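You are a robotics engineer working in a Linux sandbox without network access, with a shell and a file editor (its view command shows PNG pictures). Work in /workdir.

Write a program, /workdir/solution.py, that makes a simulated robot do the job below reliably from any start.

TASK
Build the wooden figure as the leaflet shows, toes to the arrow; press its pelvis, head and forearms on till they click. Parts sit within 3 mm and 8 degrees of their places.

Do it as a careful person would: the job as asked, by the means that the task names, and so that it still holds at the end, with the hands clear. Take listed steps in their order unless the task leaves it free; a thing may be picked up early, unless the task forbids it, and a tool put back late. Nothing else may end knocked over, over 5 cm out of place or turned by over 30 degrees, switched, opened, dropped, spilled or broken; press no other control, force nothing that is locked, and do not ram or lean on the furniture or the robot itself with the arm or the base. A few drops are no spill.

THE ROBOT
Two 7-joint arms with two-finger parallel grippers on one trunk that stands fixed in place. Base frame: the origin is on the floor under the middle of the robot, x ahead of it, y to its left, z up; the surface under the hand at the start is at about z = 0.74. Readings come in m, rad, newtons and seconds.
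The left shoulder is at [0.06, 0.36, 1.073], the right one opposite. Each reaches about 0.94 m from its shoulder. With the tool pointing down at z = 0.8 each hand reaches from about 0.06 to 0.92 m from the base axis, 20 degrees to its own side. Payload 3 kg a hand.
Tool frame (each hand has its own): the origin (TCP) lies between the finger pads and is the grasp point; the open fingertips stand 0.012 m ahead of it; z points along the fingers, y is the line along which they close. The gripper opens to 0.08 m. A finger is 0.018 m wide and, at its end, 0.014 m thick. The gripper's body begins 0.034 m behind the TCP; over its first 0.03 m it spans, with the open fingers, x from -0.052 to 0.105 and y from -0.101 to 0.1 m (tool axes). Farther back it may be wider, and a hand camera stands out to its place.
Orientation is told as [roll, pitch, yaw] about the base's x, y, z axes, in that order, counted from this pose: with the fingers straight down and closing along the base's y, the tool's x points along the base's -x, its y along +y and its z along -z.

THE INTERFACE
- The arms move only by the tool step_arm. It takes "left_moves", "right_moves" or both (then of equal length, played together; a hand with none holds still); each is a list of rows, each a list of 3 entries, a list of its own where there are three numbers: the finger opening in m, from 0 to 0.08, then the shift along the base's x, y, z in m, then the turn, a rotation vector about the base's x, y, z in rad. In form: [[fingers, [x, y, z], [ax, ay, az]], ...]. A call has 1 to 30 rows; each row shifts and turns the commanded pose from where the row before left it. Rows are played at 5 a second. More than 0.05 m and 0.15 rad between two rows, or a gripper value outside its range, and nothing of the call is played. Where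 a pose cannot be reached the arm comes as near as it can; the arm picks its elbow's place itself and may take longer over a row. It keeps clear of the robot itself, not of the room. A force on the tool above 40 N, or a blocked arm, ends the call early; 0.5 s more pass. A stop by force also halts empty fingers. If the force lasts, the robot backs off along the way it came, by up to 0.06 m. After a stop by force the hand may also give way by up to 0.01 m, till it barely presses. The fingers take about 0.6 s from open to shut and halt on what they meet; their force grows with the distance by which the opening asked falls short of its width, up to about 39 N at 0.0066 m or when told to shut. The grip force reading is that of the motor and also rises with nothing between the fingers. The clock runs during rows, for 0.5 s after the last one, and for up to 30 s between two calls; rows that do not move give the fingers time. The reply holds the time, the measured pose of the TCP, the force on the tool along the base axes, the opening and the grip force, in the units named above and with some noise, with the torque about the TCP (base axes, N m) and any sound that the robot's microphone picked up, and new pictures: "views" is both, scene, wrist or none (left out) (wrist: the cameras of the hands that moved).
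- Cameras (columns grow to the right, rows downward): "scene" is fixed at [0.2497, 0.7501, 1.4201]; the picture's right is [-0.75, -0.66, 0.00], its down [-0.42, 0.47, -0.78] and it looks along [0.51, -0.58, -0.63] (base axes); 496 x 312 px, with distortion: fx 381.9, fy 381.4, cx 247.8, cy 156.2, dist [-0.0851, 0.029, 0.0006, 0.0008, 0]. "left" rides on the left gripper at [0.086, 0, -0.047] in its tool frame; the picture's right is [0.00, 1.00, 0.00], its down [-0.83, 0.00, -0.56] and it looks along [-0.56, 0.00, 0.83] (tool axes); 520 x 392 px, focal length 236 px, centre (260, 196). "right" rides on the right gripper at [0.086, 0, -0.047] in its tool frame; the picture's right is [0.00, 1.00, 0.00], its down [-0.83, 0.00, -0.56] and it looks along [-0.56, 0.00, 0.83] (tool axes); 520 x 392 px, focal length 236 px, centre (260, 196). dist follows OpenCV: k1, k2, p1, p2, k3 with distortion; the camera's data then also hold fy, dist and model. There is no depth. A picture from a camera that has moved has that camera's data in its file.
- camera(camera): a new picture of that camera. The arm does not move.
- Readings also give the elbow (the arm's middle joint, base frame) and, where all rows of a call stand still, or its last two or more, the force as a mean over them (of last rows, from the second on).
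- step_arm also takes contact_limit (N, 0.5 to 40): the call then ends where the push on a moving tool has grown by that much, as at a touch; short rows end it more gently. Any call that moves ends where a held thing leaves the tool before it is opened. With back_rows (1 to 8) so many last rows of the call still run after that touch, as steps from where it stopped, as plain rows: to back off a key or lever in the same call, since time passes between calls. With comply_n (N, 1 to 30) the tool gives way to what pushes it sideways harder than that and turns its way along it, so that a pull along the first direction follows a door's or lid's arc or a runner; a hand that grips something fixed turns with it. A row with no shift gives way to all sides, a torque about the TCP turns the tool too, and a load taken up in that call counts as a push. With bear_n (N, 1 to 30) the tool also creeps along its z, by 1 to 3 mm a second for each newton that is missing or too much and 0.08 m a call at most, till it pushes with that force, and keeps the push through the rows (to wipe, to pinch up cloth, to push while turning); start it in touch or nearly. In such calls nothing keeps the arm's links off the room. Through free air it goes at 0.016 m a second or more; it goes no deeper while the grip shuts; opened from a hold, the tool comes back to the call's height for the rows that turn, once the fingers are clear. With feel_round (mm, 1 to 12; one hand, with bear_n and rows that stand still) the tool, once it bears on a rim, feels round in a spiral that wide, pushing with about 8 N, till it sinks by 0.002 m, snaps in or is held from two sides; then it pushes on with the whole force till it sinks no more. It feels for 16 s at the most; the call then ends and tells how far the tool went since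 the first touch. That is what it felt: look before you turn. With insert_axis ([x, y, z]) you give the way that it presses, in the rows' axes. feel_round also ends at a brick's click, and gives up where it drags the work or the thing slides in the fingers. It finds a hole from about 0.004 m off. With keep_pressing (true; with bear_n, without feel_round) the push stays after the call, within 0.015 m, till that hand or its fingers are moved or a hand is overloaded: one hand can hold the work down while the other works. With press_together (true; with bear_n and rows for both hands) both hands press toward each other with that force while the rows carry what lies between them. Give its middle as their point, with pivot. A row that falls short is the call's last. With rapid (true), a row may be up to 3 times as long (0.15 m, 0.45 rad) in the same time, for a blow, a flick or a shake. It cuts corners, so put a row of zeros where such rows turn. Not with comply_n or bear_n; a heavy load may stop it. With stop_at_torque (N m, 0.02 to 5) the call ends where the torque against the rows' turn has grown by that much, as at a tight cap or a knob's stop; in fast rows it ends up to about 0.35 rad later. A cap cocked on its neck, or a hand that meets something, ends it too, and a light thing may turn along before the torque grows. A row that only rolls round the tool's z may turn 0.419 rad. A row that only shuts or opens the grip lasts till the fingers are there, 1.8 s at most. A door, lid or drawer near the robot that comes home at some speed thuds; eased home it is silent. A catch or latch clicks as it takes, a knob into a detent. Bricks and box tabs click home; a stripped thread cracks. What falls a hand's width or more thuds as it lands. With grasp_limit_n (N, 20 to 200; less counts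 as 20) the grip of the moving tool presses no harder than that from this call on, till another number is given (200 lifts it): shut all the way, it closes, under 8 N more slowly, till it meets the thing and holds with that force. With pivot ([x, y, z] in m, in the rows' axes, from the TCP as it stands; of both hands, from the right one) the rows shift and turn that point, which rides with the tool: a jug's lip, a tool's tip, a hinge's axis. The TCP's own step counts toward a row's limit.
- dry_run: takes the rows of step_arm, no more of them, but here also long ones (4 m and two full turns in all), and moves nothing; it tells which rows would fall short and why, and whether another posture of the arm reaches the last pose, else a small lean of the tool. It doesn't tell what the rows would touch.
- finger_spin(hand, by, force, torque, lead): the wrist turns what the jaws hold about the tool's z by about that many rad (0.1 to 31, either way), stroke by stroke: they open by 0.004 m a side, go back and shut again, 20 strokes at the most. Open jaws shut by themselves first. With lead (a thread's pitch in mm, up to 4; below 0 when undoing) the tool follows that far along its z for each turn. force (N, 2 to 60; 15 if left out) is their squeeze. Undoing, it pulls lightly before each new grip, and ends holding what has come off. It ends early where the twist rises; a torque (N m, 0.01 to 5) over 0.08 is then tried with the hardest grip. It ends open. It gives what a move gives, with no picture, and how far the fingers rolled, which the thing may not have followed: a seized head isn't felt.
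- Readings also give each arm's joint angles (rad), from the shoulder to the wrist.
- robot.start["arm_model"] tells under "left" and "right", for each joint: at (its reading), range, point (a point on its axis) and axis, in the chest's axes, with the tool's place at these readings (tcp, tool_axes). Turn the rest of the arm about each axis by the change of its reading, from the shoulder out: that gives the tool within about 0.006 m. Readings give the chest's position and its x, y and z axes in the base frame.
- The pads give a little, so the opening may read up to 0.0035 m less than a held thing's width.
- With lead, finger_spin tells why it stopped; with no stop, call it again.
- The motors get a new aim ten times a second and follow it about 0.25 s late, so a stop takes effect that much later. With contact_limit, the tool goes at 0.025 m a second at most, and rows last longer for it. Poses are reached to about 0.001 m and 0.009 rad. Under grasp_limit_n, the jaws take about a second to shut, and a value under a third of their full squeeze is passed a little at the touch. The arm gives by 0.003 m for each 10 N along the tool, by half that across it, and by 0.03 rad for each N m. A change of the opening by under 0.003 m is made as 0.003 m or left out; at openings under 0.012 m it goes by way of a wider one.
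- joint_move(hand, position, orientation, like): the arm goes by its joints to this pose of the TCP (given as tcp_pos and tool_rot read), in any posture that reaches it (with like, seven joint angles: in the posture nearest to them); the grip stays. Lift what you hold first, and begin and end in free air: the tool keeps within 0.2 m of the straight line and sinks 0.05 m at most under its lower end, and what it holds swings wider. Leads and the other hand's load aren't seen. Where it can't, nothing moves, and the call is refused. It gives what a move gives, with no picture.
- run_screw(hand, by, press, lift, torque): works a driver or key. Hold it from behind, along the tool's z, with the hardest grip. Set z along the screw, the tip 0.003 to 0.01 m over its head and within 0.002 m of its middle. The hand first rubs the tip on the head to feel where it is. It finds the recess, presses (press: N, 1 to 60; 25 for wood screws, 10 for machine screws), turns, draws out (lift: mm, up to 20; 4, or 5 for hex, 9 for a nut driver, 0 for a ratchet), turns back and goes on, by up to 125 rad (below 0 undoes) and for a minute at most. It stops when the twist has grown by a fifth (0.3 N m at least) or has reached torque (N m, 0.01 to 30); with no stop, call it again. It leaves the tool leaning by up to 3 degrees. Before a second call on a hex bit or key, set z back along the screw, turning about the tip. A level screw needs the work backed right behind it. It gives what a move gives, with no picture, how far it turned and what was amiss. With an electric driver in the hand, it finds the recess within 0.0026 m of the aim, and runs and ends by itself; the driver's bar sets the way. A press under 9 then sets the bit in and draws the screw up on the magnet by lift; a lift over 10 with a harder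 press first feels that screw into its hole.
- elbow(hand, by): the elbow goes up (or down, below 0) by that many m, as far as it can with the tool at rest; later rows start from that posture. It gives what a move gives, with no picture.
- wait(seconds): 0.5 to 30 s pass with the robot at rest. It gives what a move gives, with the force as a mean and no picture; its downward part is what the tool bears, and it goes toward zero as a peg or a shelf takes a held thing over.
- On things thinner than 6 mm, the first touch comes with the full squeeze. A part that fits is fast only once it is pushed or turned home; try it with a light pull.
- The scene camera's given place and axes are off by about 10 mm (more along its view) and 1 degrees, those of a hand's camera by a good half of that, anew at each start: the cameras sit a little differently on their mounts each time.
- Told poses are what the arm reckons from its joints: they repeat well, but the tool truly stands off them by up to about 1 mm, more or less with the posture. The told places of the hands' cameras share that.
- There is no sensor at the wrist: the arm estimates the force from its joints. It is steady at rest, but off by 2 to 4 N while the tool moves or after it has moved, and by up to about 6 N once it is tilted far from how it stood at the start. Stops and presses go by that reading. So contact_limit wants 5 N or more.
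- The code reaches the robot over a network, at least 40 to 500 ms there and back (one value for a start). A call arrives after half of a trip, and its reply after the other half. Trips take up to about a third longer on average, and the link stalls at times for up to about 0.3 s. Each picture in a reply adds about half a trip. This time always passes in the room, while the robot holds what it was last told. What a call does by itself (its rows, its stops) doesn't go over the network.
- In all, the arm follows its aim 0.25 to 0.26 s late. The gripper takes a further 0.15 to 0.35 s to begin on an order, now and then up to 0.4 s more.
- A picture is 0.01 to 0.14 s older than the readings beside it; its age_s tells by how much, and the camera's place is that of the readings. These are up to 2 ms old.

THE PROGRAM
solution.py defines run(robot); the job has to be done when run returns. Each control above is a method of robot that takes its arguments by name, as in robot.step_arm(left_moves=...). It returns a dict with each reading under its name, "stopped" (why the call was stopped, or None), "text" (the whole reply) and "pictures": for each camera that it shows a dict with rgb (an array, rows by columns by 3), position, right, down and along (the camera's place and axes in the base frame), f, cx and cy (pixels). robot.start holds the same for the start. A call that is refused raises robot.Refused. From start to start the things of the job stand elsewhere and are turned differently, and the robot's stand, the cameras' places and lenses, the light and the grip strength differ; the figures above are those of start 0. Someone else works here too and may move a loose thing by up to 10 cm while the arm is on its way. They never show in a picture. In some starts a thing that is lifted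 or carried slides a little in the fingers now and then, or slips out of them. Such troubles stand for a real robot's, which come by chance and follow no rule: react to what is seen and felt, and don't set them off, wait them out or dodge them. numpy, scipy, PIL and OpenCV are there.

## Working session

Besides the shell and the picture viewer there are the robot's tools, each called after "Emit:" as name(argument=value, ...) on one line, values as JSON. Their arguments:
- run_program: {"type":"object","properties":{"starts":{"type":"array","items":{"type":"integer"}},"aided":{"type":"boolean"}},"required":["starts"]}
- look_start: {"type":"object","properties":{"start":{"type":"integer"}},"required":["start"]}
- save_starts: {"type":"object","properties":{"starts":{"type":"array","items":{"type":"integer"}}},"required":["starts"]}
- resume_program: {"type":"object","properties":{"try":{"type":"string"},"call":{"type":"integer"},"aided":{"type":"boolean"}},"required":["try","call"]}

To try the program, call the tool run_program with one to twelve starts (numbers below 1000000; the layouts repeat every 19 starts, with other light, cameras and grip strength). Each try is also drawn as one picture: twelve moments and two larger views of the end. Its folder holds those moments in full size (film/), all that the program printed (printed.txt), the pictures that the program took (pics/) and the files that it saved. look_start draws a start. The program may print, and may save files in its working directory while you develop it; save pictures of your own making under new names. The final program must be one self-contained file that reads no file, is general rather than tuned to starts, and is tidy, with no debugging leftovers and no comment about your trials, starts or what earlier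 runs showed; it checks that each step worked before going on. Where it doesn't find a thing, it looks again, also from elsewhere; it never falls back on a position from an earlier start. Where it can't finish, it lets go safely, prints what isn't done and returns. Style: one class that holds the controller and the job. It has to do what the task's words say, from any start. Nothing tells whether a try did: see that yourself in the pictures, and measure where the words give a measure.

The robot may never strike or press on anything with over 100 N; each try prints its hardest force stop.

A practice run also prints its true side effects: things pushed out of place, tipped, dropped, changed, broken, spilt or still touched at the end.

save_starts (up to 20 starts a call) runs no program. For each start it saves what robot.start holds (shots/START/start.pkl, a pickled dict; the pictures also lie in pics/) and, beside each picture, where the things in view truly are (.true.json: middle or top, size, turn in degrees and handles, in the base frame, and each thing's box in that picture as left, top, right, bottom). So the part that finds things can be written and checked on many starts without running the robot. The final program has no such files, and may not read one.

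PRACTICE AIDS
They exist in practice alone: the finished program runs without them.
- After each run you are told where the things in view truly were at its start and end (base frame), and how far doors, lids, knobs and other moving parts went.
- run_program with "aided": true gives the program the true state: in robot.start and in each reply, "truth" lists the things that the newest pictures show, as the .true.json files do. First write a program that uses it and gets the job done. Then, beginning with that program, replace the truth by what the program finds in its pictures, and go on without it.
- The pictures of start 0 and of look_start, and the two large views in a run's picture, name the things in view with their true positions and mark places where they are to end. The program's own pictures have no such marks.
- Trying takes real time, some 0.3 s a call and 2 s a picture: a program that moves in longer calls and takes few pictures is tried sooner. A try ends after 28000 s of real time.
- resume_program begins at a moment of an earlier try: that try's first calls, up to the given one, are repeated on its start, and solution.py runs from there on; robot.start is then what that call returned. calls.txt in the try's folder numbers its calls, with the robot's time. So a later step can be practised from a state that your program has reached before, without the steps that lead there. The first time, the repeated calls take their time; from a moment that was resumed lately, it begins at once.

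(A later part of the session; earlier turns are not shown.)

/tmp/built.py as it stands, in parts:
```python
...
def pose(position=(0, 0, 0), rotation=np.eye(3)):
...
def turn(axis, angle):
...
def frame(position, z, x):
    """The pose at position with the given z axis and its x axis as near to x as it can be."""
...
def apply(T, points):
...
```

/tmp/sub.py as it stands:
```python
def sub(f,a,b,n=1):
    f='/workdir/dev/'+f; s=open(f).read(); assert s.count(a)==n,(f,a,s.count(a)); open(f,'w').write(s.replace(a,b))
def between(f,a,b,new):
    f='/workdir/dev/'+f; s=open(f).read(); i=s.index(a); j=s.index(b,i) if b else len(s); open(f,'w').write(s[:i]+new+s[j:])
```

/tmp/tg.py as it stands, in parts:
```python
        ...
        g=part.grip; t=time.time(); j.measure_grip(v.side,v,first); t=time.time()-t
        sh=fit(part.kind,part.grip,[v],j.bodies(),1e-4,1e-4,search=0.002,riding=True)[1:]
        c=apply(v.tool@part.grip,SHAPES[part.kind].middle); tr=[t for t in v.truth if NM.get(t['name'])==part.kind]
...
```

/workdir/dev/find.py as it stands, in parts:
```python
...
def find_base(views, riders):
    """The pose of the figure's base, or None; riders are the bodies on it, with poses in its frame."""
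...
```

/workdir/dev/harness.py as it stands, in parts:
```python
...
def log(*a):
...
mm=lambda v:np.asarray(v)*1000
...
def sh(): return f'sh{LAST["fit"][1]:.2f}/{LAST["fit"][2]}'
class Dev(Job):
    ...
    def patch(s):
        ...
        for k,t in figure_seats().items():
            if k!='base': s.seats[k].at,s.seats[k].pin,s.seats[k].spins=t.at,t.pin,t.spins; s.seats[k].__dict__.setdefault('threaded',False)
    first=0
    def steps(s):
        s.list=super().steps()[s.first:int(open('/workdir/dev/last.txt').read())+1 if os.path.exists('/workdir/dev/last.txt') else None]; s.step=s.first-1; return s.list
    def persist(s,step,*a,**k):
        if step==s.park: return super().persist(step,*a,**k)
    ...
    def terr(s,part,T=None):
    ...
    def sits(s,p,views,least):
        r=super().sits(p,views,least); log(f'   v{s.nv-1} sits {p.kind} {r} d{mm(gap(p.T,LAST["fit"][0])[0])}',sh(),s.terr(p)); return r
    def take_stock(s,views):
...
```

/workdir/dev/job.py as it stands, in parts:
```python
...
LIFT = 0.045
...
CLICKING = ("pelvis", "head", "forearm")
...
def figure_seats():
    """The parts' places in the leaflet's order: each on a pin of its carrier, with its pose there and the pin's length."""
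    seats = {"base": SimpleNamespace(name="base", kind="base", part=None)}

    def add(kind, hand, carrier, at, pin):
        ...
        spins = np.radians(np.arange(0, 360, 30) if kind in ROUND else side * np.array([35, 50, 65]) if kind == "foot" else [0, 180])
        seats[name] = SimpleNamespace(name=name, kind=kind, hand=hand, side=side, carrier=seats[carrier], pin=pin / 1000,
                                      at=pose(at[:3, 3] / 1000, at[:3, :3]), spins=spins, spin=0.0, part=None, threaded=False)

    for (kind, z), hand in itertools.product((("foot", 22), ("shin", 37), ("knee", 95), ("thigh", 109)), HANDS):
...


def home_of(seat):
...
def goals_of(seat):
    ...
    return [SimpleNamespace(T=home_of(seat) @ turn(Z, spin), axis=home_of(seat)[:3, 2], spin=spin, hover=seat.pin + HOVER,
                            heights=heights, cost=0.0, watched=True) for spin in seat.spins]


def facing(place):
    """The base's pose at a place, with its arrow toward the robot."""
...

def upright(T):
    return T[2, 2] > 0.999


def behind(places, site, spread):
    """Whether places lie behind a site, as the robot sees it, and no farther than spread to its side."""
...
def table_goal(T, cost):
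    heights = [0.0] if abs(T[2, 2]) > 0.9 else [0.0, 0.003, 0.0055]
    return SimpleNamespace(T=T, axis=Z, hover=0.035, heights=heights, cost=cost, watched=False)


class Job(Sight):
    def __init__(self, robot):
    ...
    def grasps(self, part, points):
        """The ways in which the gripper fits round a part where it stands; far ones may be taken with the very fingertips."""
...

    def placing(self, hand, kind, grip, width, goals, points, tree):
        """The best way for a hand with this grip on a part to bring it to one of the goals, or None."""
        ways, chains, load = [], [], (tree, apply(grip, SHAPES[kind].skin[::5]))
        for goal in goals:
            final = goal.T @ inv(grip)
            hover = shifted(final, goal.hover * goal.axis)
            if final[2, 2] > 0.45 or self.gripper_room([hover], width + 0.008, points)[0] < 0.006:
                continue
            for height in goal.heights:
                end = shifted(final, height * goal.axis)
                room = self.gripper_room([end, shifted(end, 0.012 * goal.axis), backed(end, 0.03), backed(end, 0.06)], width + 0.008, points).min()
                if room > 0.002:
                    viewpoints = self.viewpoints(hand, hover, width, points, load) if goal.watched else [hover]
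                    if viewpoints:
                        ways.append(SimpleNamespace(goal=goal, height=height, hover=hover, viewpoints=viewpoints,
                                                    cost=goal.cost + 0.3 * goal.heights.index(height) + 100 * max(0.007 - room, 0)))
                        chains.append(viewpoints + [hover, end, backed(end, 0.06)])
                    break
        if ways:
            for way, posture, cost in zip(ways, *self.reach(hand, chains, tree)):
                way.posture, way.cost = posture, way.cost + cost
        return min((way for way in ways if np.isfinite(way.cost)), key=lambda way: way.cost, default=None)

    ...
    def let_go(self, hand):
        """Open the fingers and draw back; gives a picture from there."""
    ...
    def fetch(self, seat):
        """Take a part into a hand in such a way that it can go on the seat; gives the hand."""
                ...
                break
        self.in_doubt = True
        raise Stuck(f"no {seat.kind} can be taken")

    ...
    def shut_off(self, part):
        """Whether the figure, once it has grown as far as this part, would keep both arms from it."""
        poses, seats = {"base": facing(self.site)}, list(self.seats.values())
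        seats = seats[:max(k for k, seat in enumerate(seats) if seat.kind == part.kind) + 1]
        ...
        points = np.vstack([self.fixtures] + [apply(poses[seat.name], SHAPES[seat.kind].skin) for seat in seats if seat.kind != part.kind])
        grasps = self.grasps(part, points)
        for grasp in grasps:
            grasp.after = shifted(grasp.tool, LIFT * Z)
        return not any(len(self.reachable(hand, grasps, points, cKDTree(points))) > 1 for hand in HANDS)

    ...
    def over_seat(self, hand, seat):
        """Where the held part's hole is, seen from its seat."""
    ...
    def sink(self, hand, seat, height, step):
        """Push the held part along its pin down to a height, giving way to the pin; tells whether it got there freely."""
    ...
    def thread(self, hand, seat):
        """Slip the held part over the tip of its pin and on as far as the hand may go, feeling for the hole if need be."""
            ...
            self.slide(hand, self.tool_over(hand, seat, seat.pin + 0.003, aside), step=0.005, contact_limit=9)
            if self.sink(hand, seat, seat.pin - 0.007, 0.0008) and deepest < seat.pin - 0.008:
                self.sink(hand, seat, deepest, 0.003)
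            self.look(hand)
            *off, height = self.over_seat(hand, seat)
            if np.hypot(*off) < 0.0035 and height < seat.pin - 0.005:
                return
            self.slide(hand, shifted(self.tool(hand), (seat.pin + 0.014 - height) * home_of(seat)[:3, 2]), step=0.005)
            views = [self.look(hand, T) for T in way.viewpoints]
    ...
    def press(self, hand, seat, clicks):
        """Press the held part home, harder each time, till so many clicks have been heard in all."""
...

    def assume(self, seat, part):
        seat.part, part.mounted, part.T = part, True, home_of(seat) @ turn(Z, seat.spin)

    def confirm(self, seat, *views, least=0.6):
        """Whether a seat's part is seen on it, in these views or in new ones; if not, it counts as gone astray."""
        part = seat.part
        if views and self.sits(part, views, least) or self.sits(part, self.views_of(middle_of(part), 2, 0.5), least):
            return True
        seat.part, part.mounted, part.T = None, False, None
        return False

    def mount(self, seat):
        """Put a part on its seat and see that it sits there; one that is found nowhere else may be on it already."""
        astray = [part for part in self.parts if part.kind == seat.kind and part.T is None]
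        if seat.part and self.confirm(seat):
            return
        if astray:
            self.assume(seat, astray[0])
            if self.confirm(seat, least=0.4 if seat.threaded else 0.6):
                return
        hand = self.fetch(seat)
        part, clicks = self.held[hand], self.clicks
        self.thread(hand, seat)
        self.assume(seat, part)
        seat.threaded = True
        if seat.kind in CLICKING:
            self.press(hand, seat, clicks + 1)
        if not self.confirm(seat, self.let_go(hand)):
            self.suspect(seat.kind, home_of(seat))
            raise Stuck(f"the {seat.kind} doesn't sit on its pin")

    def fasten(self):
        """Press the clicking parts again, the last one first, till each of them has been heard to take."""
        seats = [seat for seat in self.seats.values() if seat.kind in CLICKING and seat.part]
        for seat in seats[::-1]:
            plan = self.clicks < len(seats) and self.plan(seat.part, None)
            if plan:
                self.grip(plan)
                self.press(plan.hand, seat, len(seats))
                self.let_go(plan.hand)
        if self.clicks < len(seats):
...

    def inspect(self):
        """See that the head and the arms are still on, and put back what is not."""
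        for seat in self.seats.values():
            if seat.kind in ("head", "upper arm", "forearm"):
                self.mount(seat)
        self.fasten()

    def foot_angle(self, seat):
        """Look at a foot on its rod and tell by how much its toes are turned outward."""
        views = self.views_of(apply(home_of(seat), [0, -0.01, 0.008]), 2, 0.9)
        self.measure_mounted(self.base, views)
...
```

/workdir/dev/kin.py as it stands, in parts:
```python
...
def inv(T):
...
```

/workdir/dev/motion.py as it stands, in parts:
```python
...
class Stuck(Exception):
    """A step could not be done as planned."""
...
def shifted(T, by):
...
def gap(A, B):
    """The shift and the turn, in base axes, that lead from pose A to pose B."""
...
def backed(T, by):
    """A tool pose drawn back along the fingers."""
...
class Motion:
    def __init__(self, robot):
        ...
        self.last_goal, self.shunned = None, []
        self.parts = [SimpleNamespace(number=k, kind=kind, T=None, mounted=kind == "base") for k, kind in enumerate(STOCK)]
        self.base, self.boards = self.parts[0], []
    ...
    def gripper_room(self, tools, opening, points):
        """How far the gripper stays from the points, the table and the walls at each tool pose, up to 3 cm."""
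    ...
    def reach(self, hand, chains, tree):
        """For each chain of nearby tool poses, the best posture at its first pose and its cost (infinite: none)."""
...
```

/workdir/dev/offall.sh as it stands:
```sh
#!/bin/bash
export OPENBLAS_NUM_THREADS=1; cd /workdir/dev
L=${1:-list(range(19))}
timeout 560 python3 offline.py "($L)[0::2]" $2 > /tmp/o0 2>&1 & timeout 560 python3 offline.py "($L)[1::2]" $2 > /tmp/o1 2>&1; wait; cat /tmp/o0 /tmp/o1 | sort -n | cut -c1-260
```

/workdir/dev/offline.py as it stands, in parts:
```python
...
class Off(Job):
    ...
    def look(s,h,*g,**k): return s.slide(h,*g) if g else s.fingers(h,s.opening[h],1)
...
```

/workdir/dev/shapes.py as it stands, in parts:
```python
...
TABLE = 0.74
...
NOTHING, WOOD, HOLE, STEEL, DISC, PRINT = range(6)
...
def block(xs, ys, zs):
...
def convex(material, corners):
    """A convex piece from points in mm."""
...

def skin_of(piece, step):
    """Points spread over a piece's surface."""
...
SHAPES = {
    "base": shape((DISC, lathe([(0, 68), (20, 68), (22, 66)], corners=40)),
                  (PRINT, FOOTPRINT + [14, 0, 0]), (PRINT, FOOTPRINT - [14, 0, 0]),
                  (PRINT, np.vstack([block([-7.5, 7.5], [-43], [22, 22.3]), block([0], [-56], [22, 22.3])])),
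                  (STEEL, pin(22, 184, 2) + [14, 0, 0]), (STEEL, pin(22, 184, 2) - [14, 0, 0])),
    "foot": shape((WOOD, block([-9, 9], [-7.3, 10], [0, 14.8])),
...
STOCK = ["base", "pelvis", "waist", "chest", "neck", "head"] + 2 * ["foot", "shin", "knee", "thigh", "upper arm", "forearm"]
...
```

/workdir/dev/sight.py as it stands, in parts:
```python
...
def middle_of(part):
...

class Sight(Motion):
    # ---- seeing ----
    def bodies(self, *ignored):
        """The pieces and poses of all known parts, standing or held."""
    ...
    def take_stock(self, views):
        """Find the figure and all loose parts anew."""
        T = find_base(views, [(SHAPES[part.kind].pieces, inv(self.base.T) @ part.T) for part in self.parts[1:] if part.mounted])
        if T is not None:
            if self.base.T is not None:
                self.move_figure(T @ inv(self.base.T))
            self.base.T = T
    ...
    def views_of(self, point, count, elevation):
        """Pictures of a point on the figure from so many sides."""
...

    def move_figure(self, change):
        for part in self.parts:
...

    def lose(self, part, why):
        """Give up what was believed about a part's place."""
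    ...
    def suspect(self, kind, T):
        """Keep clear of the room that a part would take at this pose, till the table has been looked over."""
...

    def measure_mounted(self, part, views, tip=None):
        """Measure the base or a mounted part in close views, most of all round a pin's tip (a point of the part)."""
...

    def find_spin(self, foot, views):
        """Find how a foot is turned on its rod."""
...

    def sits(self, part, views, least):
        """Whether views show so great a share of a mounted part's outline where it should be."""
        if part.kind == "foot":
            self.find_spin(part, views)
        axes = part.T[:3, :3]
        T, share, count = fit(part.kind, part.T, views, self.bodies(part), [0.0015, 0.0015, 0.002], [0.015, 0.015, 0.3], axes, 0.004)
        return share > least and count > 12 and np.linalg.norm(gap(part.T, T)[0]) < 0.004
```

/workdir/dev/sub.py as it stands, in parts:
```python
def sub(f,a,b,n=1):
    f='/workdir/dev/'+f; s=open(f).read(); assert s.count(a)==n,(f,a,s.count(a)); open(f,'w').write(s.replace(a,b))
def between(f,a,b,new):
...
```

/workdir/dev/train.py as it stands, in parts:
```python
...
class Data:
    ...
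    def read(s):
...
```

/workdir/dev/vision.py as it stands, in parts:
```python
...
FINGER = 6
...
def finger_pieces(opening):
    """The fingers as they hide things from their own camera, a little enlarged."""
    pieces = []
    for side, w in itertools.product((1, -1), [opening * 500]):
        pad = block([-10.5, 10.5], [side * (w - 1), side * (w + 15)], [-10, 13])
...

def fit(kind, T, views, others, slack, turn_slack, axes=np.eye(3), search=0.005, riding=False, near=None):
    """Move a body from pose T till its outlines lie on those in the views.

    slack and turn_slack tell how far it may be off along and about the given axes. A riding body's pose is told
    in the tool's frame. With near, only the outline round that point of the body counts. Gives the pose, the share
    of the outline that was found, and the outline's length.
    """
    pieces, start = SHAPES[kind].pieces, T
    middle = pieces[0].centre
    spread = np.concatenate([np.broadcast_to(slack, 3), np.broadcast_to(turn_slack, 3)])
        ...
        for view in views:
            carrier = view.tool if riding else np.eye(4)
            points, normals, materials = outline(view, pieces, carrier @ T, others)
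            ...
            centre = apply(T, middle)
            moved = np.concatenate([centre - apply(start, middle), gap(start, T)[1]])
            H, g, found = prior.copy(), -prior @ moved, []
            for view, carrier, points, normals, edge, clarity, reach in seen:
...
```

View /workdir/v/a.png

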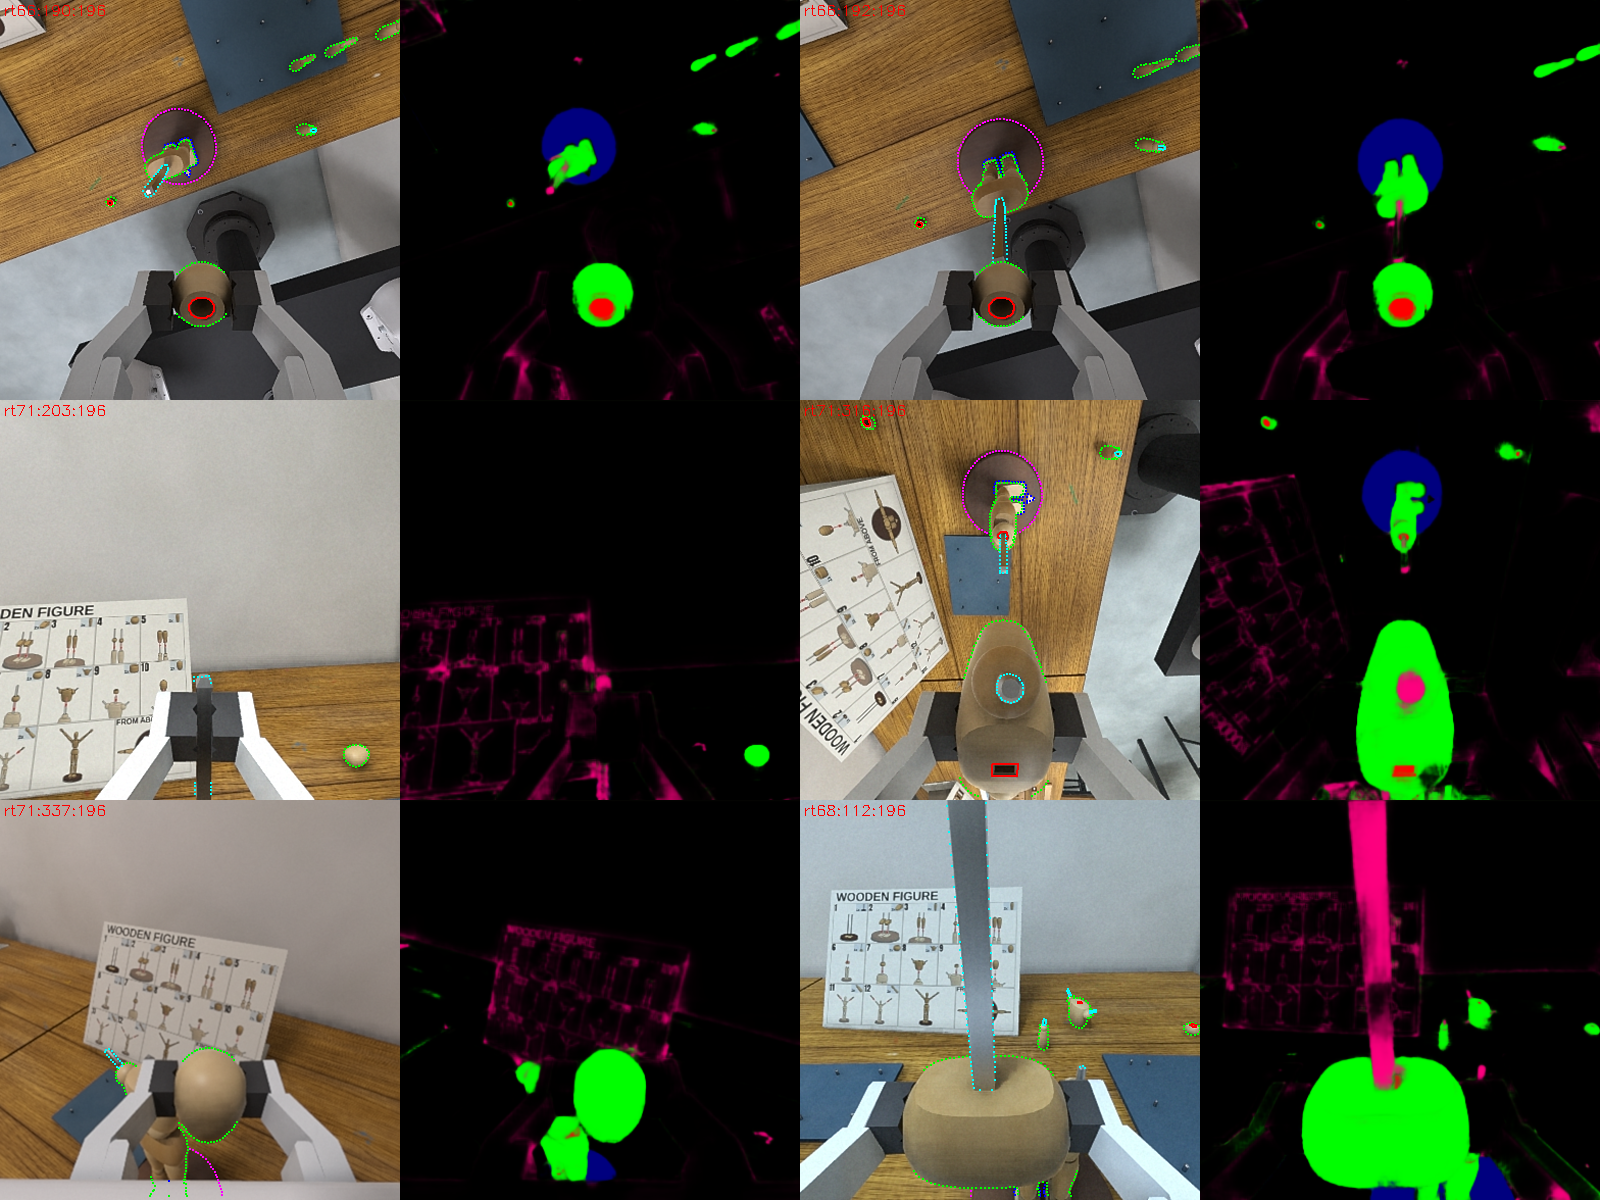

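```bash
cd /workdir/dev; mkdir -p bak8; cp *.py bak8/ 2>/dev/null; python3 - <<'E'
from sub import *
# gripper body hides the picture's foot
sub('vision.py','''    """The fingers as they hide things from their own camera, a little enlarged."""
    pieces = []
''','''    """The fingers and the gripper's body as they hide things from their own camera, a little enlarged."""
    pieces = [convex(FINGER, block([-22, 22], [-100, 100], [-40, -33]))]
''')
sub('vision.py','''def fit(kind, T, views, others, slack, turn_slack, axes=np.eye(3), search=0.005, riding=False, near=None):''',
'''def wood_share(kind, T, views, others):
    """How wooden the views look where only this body would make them so; one half where they don't tell."""
    beliefs = [np.full(12, 0.5)]
    for view in views:
        pixels = project(view, apply(T, SHAPES[kind].skin))[0].clip(0, 2 * view.centre)
        pixels = block(*[np.arange(low, high + 1, 2.0) for low, high in zip(pixels.min(0), pixels.max(0))], [0])[:, :2]
        before, _, behind = cast(view, pixels, view.hand + others)
        after, _, depth = cast(view, pixels, [(SHAPES[kind].pieces, T)])
        telling = (after == WOOD) & (before != WOOD) & (depth < behind) & in_picture(view, pixels)
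        beliefs.append(view.maps[WOOD][tuple(pixels[telling, ::-1].round().astype(int).T)] / 255)
    return np.concatenate(beliefs).mean()


def fit(kind, T, views, others, slack, turn_slack, axes=np.eye(3), search=0.005, held=False, near=None, riders=()):''')
sub('vision.py','''    slack and turn_slack tell how far it may be off along and about the given axes. A riding body's pose is told
    in the tool's frame. With near, only the outline round that point of the body counts. Gives the pose, the share
    of the outline that was found, and the outline's length.
    """
    pieces, start = SHAPES[kind].pieces, T
''','''    slack and turn_slack tell how far it may be off along and about the given axes. A held body's pose is told
    in the tool's frame. With near, only the outline round that point of the body counts. Riders are bodies, with
    poses in its frame, that count as part of it. Gives the pose, the share of the outline that was found, and the
    outline's length.
    """
    pieces, start = SHAPES[kind].pieces + [moved(piece, at) for rider, at in riders for piece in rider], T
''')
sub('vision.py','view.tool if riding else','view.tool if held else')
sub('vision.py','''            moved = np.concatenate([centre - apply(start, middle), gap(start, T)[1]])
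            H, g, found = prior.copy(), -prior @ moved, []''','''            strayed = np.concatenate([centre - apply(start, middle), gap(start, T)[1]])
            H, g, found = prior.copy(), -prior @ strayed, []''')
sub('shapes.py','''def skin_of(piece, step):''','''def moved(piece, T):
    normals = piece.faces[:, :3] @ T[:3, :3].T
    return SimpleNamespace(material=piece.material, corners=apply(T, piece.corners), centre=apply(T, piece.centre),
                           faces=np.column_stack([normals, piece.faces[:, 3] - normals @ T[:3, 3]]), radius=piece.radius)


def skin_of(piece, step):''')
sub('motion.py','''        self.parts = [SimpleNamespace(number=k, kind=kind, T=None, mounted=kind == "base") for k, kind in enumerate(STOCK)]''',
'''        self.parts = [SimpleNamespace(number=k, kind=kind, T=None, mounted=kind == "base", carrier=None, height=TABLE, sure=True)
                      for k, kind in enumerate(STOCK)]''')
sub('sight.py','''class Sight(Motion):''','''def upright(T):
    return T[2, 2] > 0.999


class Sight(Motion):''')
sub('job.py','''def upright(T):
    return T[2, 2] > 0.999


''','')
between('sight.py','    def move_figure(self, change):','    def lose(self','''    def carry(self, part, change):
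        """Move a part of the figure and all that sits on it."""
        part.T = change @ part.T
        for rider in self.parts:
            if rider.mounted and rider.carrier is part:
                self.carry(rider, change)

    def riders(self):
        """The bodies on the base, with their poses in its frame."""
        return [(SHAPES[part.kind].pieces, inv(self.base.T) @ part.T) for part in self.parts[1:] if part.mounted]

''')
sub('sight.py','''        T = find_base(views, [(SHAPES[part.kind].pieces, inv(self.base.T) @ part.T) for part in self.parts[1:] if part.mounted])
''','''        T = find_base(views, self.riders())
''')
sub('sight.py','self.move_figure(T @ inv(self.base.T))','self.carry(self.base, T @ inv(self.base.T))')
sub('sight.py','''        self.in_doubt = True
        if not part.mounted:''','''        self.in_doubt, part.sure = True, False
        if not part.mounted:''')
between('sight.py','    def measure_mounted(self','    def find_spin(','''    def refit(self, part, views, tip):
        """Correct the pose of a part of the figure if enough of its outline is found; the trunk takes the whole figure along."""
        others, T = self.bodies(part, *self.held.values()), part.T
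        if upright(self.base.T):
            T = shifted(T, (part.height - T[2, 3]) * Z)
        turn_slack = [0.002, 0.002, 0.05] if part is self.base else [0.01, 0.01, 0.06]
        T, share, count = fit(part.kind, T, views, others, [0.003, 0.003, 0.001], turn_slack, search=0.006)
        if share < 0.5 or count < 20:
            return False
        if tip is not None:
            T = fit(part.kind, T, views, others, 0.0005, 1e-4, search=0.0015, near=tip)[0]
        if part.kind in ("pelvis", "chest"):
            self.carry(self.base, pose((apply(T, SHAPES[part.kind].middle) - middle_of(part)) * [1, 1, 0]))
        self.carry(part, T @ inv(part.T))
        return True

    def measure_mounted(self, part, views, tip=None):
        """Measure a part of the figure, most of all round a pin's tip; where too little of it shows, go by the whole figure."""
        if part.kind in ("upper arm", "forearm"):
            self.measure_mounted(part.carrier, views)
        if self.refit(part, views, tip):
            return
        others = self.bodies(*self.held.values(), *(part for part in self.parts if part.mounted))
        T, share, count = fit("base", self.base.T, views, others, [0.003, 0.003, 0.0005], [0.001, 0.001, 0.04], search=0.008,
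                              riders=self.riders())
        if count > 40 and share < 0.5:
            self.lose(self.base, "is not where it was")
        if count > 40:
            self.carry(self.base, T @ inv(self.base.T))
        if not self.refit(part, views, tip) and wood_share(part.kind, part.T, views, self.bodies(part, *self.held.values())) < 0.3:
            self.lose(part, "is not on the figure")

''')
between('sight.py','    def sits(self',None,'''    def sits(self, part, views, least):
        """Whether views show a mounted part where it should be: so great a share of its outline, or more yet of its wood."""
        if part.kind == "foot":
            self.find_spin(part, views)
        others, axes = self.bodies(part), part.T[:3, :3]
        T, share, count = fit(part.kind, part.T, views, others, [0.0015, 0.0015, 0.002], [0.015, 0.015, 0.3], axes, 0.004)
        shown = share > least and count > 12 or wood_share(part.kind, T, views, others) > least + 0.2
        return shown and np.linalg.norm(gap(part.T, T)[0]) < 0.007
''')
s=open('sight.py').read().replace('riding=True','held=True'); open('sight.py','w').write(s)
E
grep -l "riding" *.py; sed -i 's/riding=/held=/' label*.py refine.py shapefit.py t*.py x*.py m*.py /tmp/tg.py 2>/dev/null; grep -n "move_figure" *.py | head
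```

```text
(no output)
```

```bash
cd /workdir/dev; python3 - <<'E'
from sub import *
sub('sight.py','''        if upright(self.base.T):
            T = shifted(T, (part.height - T[2, 3]) * Z)
''','''        if upright(self.base.T) and T[2, 2] > 0.99:
            T = frame([*T[:2, 3], part.height], Z, T[:3, 0])
''')
sub('job.py','''seats = {"base": SimpleNamespace(name="base", kind="base", part=None)}''','''seats = {"base": SimpleNamespace(name="base", kind="base", on_base=np.eye(4), part=None)}''')
sub('job.py','''        seats[name] = SimpleNamespace(name=name, kind=kind, hand=hand, side=side, carrier=seats[carrier], pin=pin / 1000,
                                      at=pose(at[:3, 3] / 1000, at[:3, :3]), spins=spins, spin=0.0, part=None, threaded=False)
''','''        at, carrier = pose(at[:3, 3] / 1000, at[:3, :3]), seats[carrier]
        seats[name] = SimpleNamespace(name=name, kind=kind, side=side, carrier=carrier, at=at, on_base=carrier.on_base @ at,
                                      pin=pin / 1000, spins=spins, spin=0.0, part=None, threaded=False)
''')
between('job.py','''        poses, seats = {"base": facing(self.site)}''','''        grasps = self.grasps(part, points)
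        for grasp in grasps:
            grasp.after = shifted(grasp.tool, LIFT * Z)
        return not any''','''        seats = list(self.seats.values())
        seats = [seat for seat in seats[:max(k for k, seat in enumerate(seats) if seat.kind == part.kind)] if seat.kind != part.kind]
        points = np.vstack([self.fixtures] + [apply(facing(self.site) @ seat.on_base, SHAPES[seat.kind].skin) for seat in seats])
''')
sub('job.py','''heights=heights, cost=0.0, watched=True) for spin in seat.spins]''','''heights=heights, cost=0.0, tip=apply(home_of(seat), seat.pin * Z)) for spin in seat.spins]''')
sub('job.py','cost=cost, watched=False)','cost=cost, tip=None)')
between('job.py','    def placing(self','        if ways:\n            for way, posture, cost in zip(ways, *self.reach(hand, chains, tree)):','''    def placing(self, hand, kind, grip, width, goals, points, tree):
        """The best way for a hand with this grip on a part to bring it to one of the goals, or None."""
        ways, chains, load = [], [], (tree, apply(grip, SHAPES[kind].skin[::5]))
        for goal in goals:
            final = goal.T @ inv(grip)
            hover = shifted(final, goal.hover * goal.axis)
            if final[2, 2] > 0.45 or self.gripper_room([hover], width + 0.008, points)[0] < 0.006:
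                continue
            for height in goal.heights:
                end = shifted(final, height * goal.axis)
                room = self.gripper_room([end, shifted(end, 0.012 * goal.axis), backed(end, 0.03), backed(end, 0.06)], width + 0.008, points).min()
                if room > 0.002:
                    break
            else:
                continue
            for stand, halfway, cost in [(hover, hover, 0.0)] if goal.tip is None else stands(hover, goal.tip, kind, grip):
                viewpoints = [hover] if goal.tip is None else self.viewpoints(hand, stand, width, points, load)
                if viewpoints:
                    cost += goal.cost + 0.3 * goal.heights.index(height) + 100 * max(0.007 - room, 0)
                    ways.append(SimpleNamespace(goal=goal, height=height, hover=hover, viewpoints=viewpoints, cost=cost))
                    chains.append(viewpoints + [halfway, hover, end, backed(end, 0.06)])
''')
sub('job.py','''class Job(Sight):''','''def stands(hover, tip, kind, grip):
    """Tool poses behind which the camera can watch a pin's tip, with the poses halfway there and their costs.

    Where the fingers or their load would hide the tip, the tool is tipped and drawn back till the camera looks over them.
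    """
    def droop(points):
        return np.arctan2(MOUNT[0, 3] - points[..., 0], points[..., 2] - MOUNT[2, 3])

    skyline = min(droop(apply(grip, SHAPES[kind].pieces[0].corners)).min(), droop(np.array([0.01, 0, 0.013])))
    for pitch, back in ((0, 0), (0, 0.03), (0.3, 0.03), (0.6, 0.04), (0.9, 0.05)):
        stand = backed(hover @ turn(Y, -pitch), back)
        if droop(apply(inv(backed(stand, 0.06)), tip)) < skyline - 0.1:
            break
    return [(stand, backed(hover @ turn(Y, -pitch / 2), back / 2), pitch)] + [(hover, hover, 2.5)] * bool(back)


class Job(Sight):''')
sub('job.py','''        self.in_doubt = True
        raise Stuck(f"no {seat.kind} can be taken")''','''        self.suspect(seat.kind, home_of(seat))
        raise Stuck(f"no {seat.kind} can be taken")''')
sub('job.py','''            if self.sink(hand, seat, seat.pin - 0.007, 0.0008) and deepest < seat.pin - 0.008:
                self.sink(hand, seat, deepest, 0.003)
            self.look(hand)
            *off, height = self.over_seat(hand, seat)
            if np.hypot(*off) < 0.0035 and height < seat.pin - 0.005:
                return
''','''            free = self.sink(hand, seat, seat.pin - 0.007, 0.0008)
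            self.look(hand)
            *off, height = self.over_seat(hand, seat)
            if np.hypot(*off) < 0.0035 and height < seat.pin - 0.005:
                if free and deepest < seat.pin - 0.008:
                    self.sink(hand, seat, deepest, 0.003)
                return
''')
between('job.py','    def assume(self','    def fasten(self','''    def assume(self, seat, part):
        seat.part, part.T, part.height = part, home_of(seat) @ turn(Z, seat.spin), TABLE + seat.on_base[2, 3]
        part.mounted, part.carrier, part.sure = True, seat.carrier.part, False

    def confirm(self, seat, *views, least=0.55):
        """Whether a seat's part is seen on it, in these views or in new ones; if not, it counts as gone astray."""
        part = seat.part
        part.sure = bool(views) and self.sits(part, views, least)
        if not part.sure:
            views = self.views_of(middle_of(part), 2, 0.5)
            self.measure_mounted(part.carrier, views)
            part.sure = self.sits(part, views, least)
        if not part.sure:
            seat.part, part.mounted, part.T = None, False, None
        return part.sure

    def mount(self, seat, *views):
        """Put a part on its seat and see that it sits there; one that is found nowhere else may be on it already."""
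        if seat.kind == "forearm" and not (seat.carrier.part and seat.carrier.part.sure):
            self.mount(seat.carrier)
        astray = [part for part in self.parts if part.kind == seat.kind and part.T is None]
        if astray and not seat.part:
            self.assume(seat, astray[0])
            if self.confirm(seat, least=0.35 if seat.threaded else 0.55):
                return
        if not seat.part:
            seat.threaded = False
            hand = self.fetch(seat)
            part, clicks = self.held[hand], self.clicks
            self.thread(hand, seat)
            self.assume(seat, part)
            seat.threaded = True
            if seat.kind in CLICKING:
                self.press(hand, seat, clicks + 1)
            views = [self.let_go(hand)]
        if not self.confirm(seat, *views):
            self.suspect(seat.kind, home_of(seat))
            raise Stuck(f"the {seat.kind} doesn't sit on its pin")

''')
between('job.py','    def inspect(self','    def foot_angle(','''    def inspect(self):
        """See that the head and the arms are still on, and put back what is not."""
        views = self.views_of(middle_of(self.seats["neck"].part), 2, 0.5)
        self.measure_mounted(self.seats["chest"].part, views)
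        for seat in self.seats.values():
            if seat.kind in ("head", "upper arm", "forearm"):
                self.mount(seat, *views)
        self.fasten()

''')
sub('harness.py','''s.seats[k].at,s.seats[k].pin,s.seats[k].spins=t.at,t.pin,t.spins; s.seats[k].__dict__.setdefault('threaded',False)''','''s.seats[k].at,s.seats[k].pin,s.seats[k].spins=t.at,t.pin,t.spins; s.seats[k].__dict__.setdefault('threaded',False)
            s.seats[k].on_base=t.on_base; p=s.seats[k].part
            if p is not None: p.__dict__.setdefault('carrier',None if k=='base' else s.seats[k].carrier.part); p.__dict__.setdefault('height',TABLE+t.on_base[2,3])
        for p in s.parts:
            for k,v in (('carrier',None),('height',TABLE),('sure',True)): p.__dict__.setdefault(k,v)''')
sub('harness.py','''        r=super().sits(p,views,least); log(f'   v{s.nv-1} sits {p.kind} {r} d{mm(gap(p.T,LAST["fit"][0])[0])}',sh(),s.terr(p)); return r''',
'''        r=super().sits(p,views,least); log(f'   v{s.nv-1} sits {p.kind} {r} d{mm(gap(p.T,LAST["fit"][0])[0])}',sh(),f'w{wood_share(p.kind,LAST["fit"][0],views,s.bodies(p)):.2f}',s.terr(p)); return r
    def refit(s,p,views,tip):
        r=super().refit(p,views,tip)
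        if not r: log(f'   v{s.nv-1} weak {p.kind}',sh())
        return r''')
E
grep -n "seat.hand\|\.watched" job.py offline.py; cat offline.py
```

```text
job.py:498:        goal = shifted(self.tool(hand), (height - self.over_seat(hand, seat)[2]) * home_of(seat)[:3, 2])
job.py:516:            *off, height = self.over_seat(hand, seat)
"""kinematic dry run of the whole job on stored scenes: offline.py 'layouts' [jitter seed]"""
import sys,pickle,time,os,glob,traceback
import job,sight
from job import *
np.set_printoptions(precision=2,suppress=True,linewidth=200)
def make_scenes():
    import data; from collect import unpack
    for d in data.RUNS:
        n=int(d.split('start')[1])%19; f=f'/workdir/scenes/{n}.pkl'
        if os.path.exists(f): continue
        old=not os.path.exists(d+'/data.pkl'); st=pickle.load(open(d+('/log.pkl' if old else '/data.pkl'),'rb'))[0]
        st={k:v for k,v in st.items() if k not in('pictures','truth')}
        V=[v for v in data.load(d)[0] if v.survey]; data.seg(V,'/workdir/dev/net.pkl'); j=Job(SimpleNamespace(start=st)); j.map_table(V)
        print(n,[p.kind for p in j.parts if p.T is None],[p.kind for p in j.standing() if p.T[2,2]<0.95],np.round([j.front,j.back,j.end],2),flush=True)
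        pickle.dump({'start':st,'T':[p.T for p in j.parts],**{k:getattr(j,k) for k in('boards','fixtures','front','back','end')}},open(f,'wb'))
class Off(Job):
    def __init__(s,sc,verbose):
        super().__init__(SimpleNamespace(start=sc['start'],Refused=KeyError)); s.n=0; s.out=[]; s.verbose=verbose; s.expect=0
        for k in('boards','fixtures','front','back','end'): setattr(s,k,sc[k])
        for p,T in zip(s.parts,sc['T']): p.T=T
    def say(s,*a):
        s.out.append(' '.join(map(str,a)))
        if s.verbose: print(*a,flush=True)
    def put(s,h,T,q):
        q,met=settle(s.arms[h],T[None],np.array(q)[None],10,margin=0.03,pull=0.0)
        if not met[0]: s.say('!unreach',h)
        s.state.update({h+'_tcp_pos':T[:3,3],h+'_tool_rot':euler(T[:3,:3]),h+'_joint angles':q[0]})
    def call(s,c,**a):
        s.n+=1
        if c=='joint_move': s.put(a['hand'],pose(a['position'],Rotation.from_euler('xyz',a['orientation']).as_matrix()@TOOL_DOWN),a['like'])
        for h in HANDS:
            if h+'_moves' in a:
                T=s.tool(h); assert len(a[h+'_moves'])<=30
                for w,d,r in a[h+'_moves']:
                    assert np.linalg.norm(d)<=0.05 and np.linalg.norm(r)<=0.15
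                    T=pose(T[:3,3]+d,Rotation.from_rotvec(r).as_matrix()@T[:3,:3])
                s.put(h,T,s.joints(h)); s.state[h+'_grip_width']=w or (s.held[h].width if s.held[h] else s.expect)
        return {'stopped':None,'text':''}
    def look(s,h,*g,**k): return s.slide(h,*g) if g else s.fingers(h,s.opening[h],1)
    def recognise(s,*a): pass
    def measure_mounted(s,*a): pass
    def sits(s,*a): return True
    def explore(s): pass
    def search(s): s.in_doubt=False
    def press(s,hand,seat,clicks): s.clicks=clicks
    def foot_angle(s,seat):
        s.views_of(apply(home_of(seat),[0,-0.01,0.008]),2,0.9); return seat.side*gap(home_of(seat),seat.part.T)[1][2]
    def nudge(s,seat,a,b): super().nudge(seat,a,b); seat.part.T=home_of(seat)@turn(Z,seat.side*b)
    def grip(s,p):
        s.expect=p.grasp.width
        if s.verbose: print(f'{s.n} grip {p.part.kind} {p.hand} {p.part.T[:3,3]} w{s.expect} tilt{np.degrees(np.arccos(-p.grasp.tool[2,2].clip(-1,1))):.0f} cost{p.cost:.1f}',flush=True)
        super().grip(p)
    def put_down(s,h,g):
        if s.held[h] is s.base: s.say('B')
        super().put_down(h,g)
    def set_aside(s,p,*a,**k):
        r=super().set_aside(p,*a,**k); s.say('+' if r else 'NO',p.kind); return r
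def main():
    job.fit=lambda k,T,*a,**kw:(T,1,100); job.print=lambda t:t.startswith('Not') and print(t[:100])
    for n in eval(sys.argv[1]):
        o=Off(pickle.load(open(f'/workdir/scenes/{n}.pkl','rb')),'-v' in sys.argv); t=time.time()
        Stuck.__init__=lambda self,*a:(Exception.__init__(self,*a),o.say('!!',*a))[0]
        o.persist=lambda step,*a,tries:Job.persist(o,step,*a,tries=2)
        o.build(); r='ok' if all(s.part for s in o.seats.values()) else 'FAIL'
        print(n,r,o.n,f'{time.time()-t:.0f}s site{o.site[:2]}','; '.join(o.out)[:400],flush=True)
if __name__=='__main__':
    os.makedirs('/workdir/scenes',exist_ok=True)
    make_scenes() if sys.argv[1]=='make' else main()
```

```bash
cd /workdir/dev; export OPENBLAS_NUM_THREADS=1; python3 - <<'E'
from sub import *
sub('job.py','''            seat.threaded = False
            hand = self.fetch(seat)
            part, clicks = self.held[hand], self.clicks
''','''            hand = self.fetch(seat)
            part, clicks, seat.threaded = self.held[hand], self.clicks, False
''')
E
cat label3.py | head -60; (python3 label3.py 025_start66 025_start68 025_start70 025_start71 > /tmp/l3.log 2>&1 &) ; ./offall.sh '[0,1,2,3]' 2>&1 | cut -c1-200
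```

```text
"""usage: label3.py RUN... : labels logged views from truth + raw image edges (independent of the net)"""
from vw import *
from label import render,hull_mask,spots,save,IGN
from harness import NAMES as NM
import vision, collections
MID={k:(lambda c:(c.min(0)+c.max(0))/2)(np.vstack([p.corners for p in s.pieces])) for k,s in SHAPES.items()}
MID['chest']=np.array([0,0,0.030]); MID['head']=np.array([0,0,0.0205])
def raw_edges(v,px,n,materials,reach):
    off=np.arange(-np.ceil(reach)-1.5,np.ceil(reach)+1.6,0.25); tang=n[:,::-1]*[1,-1]
    prof=sum(sample(v.lab,px[:,None]+off[:,None]*n[:,None]+s*tang[:,None]) for s in(-1,0,1))/3
    g=np.linalg.norm(prof[:,4:]-prof[:,:-4],axis=2); pl=off[2:-2]; pk=(g*np.exp(-(pl/reach)**2)).argmax(1); top=g[np.arange(len(g)),pk]
    w=np.maximum(g-0.6*top[:,None],0)*(abs(pl-pl[pk][:,None])<1.3)
    return (w*pl).sum(1)/w.sum(1).clip(1e-6),np.clip((top-2)/6,0,1)*(abs(pl[pk])<reach)
vision.find_edges=raw_edges
def quality(v,k,T,O):
    p,n,m=outline(v,SHAPES[k].pieces,T,O)
    if len(p)<10: return 1.0,len(p)
    px,d=project(v,apply(T,p)); off,cl=raw_edges(v,px,n,m,max(3.0,0.002*v.f/d.mean())); ok=cl>0.3
    return ((abs(off)<0.8+0.0003*v.f/d)[ok].sum()+3)/(ok.sum()+4),len(p)
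def start_pose(k,T,t,mounted):
    if k in('foot','chest','pelvis','base'):
        per=2*np.pi if k in('foot','base') else np.pi
        if abs(T[2,0])<0.7:
            a=(np.radians(t['yaw'])-np.arctan2(T[1,0],T[0,0])+per/2)%per-per/2; c=apply(T,MID[k])
            if abs(a)>0.015: T=pose(c)@turn(Z,a)@pose(-c)@T
    tilt=np.arccos(T[2,2].clip(-1,1)); a=np.radians(t['tilt'])-tilt; c=apply(T,MID[k])
    if tilt>0.3 and 0.015<abs(a)<0.25: T=pose(c)@turn(unit(np.cross(Z,T[:3,2])),a)@pose(-c)@T; a=0
    e=t['centre']-c; L=np.linalg.norm(e)
    return shifted(T,e*max(0,1-0.0007/L)),abs(a)
STAT=collections.Counter()
def label(v):
    v.lab=cv2.cvtColor(v.rgb.astype(np.float32)/255,cv2.COLOR_RGB2Lab)*np.float32([0.7,1.5,1.5])
    B=allbodies(v); mounted=list(v.mounted)+[False]; truth=[t for t in v.truth if t['name'] in NM]; full=len(v.truth)>=16
    D=np.array([[np.linalg.norm(apply(T,MID[k])-t['centre']) if NM[t['name']]==k else 1 for t in truth] for k,T in B]).reshape(len(B),-1)
    for j,(k,T) in enumerate(B):
        if k=='foot' and mounted[j]:
            for n,t in enumerate(truth):
                if t['name']=='figure foot': D[j,n]=min(D[j,n],np.linalg.norm(apply(pose(T[:3,3])@turn(Z,np.radians(t['yaw'])),MID[k])-t['centre']))
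    pairs={j:n for j,n in zip(*linear_sum_assignment(np.minimum(D,0.02))) if D[j,n]<0.008}
    keep,doubt,balls=[],[],[]
    for j,(k,T) in enumerate(B):
        held=bool(v.held) and j==len(B)-1
        if j in pairs:
            if k=='foot' and mounted[j]:
                t=truth[pairs[j]]; T=pose(T[:3,3])@turn(Z,np.radians(t['yaw'])); b=[(T0,truth[pairs[i]]) for i,(a,T0) in enumerate(B) if a=='base' and i in pairs]
                e=t['centre']-apply(T,MID[k]); B[j]=(k,shifted(T,e*[.5,.5,.3])); continue
            T,a=start_pose(k,T,truth[pairs[j]],mounted[j]); B[j]=(k,T)
            if a>0.12 and k not in('knee','waist'): doubt.append((k,T,0.006))
    for j,(k,T) in enumerate(B):
        held=bool(v.held) and j==len(B)-1; px,dp=project(v,apply(T,SHAPES[k].skin[::5]))
        if not (in_picture(v,px,-5)&(dp>0)).any(): continue
        O=[(SHAPES[a].pieces,b) for i,(a,b) in enumerate(B) if i!=j]
        turning=[0.02,0.02,0.02] if held or k=='forearm' else [0.01,0.01,0.015] if mounted[j] and k!='base' else [0.002,0.002,0.004]
        if k in('knee','waist','head') and held: turning=0.08
        if j not in pairs and mounted[j] and k in('chest','forearm'): turning=[0.02,0.02,0.06]
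        if j in pairs and mounted[j] and k=='foot': keep.append((k,T)); STAT['foot/true']+=1; continue
        Tv=fit(k,T,[v],O,0.0005 if j in pairs else 0.0009,turning,axes=T[:3,:3],search=0.0015 if j in pairs else 0.0025)[0]; q,n=quality(v,k,Tv,O); B[j]=(k,Tv)
        bad=q<(0.55 if j in pairs else 0.66); key=k+('/held' if held else '/mounted' if mounted[j] else ''); STAT[key]+=1; STAT[key+' bad']+=bad
        if bad: doubt.append((k,Tv,0.002 if j in pairs else 0.005))
        keep.append((k,Tv))
0 ok 427 130s site[0.6 0. ] + pelvis; + foot; B
1 ok 447 119s site[0.66 0.  ] NO pelvis; B; + pelvis; B; + thigh
2 ok 404 101s site[0.64 0.  ] B
3 ok 415 105s site[0.6 0. ] + pelvis; B
```

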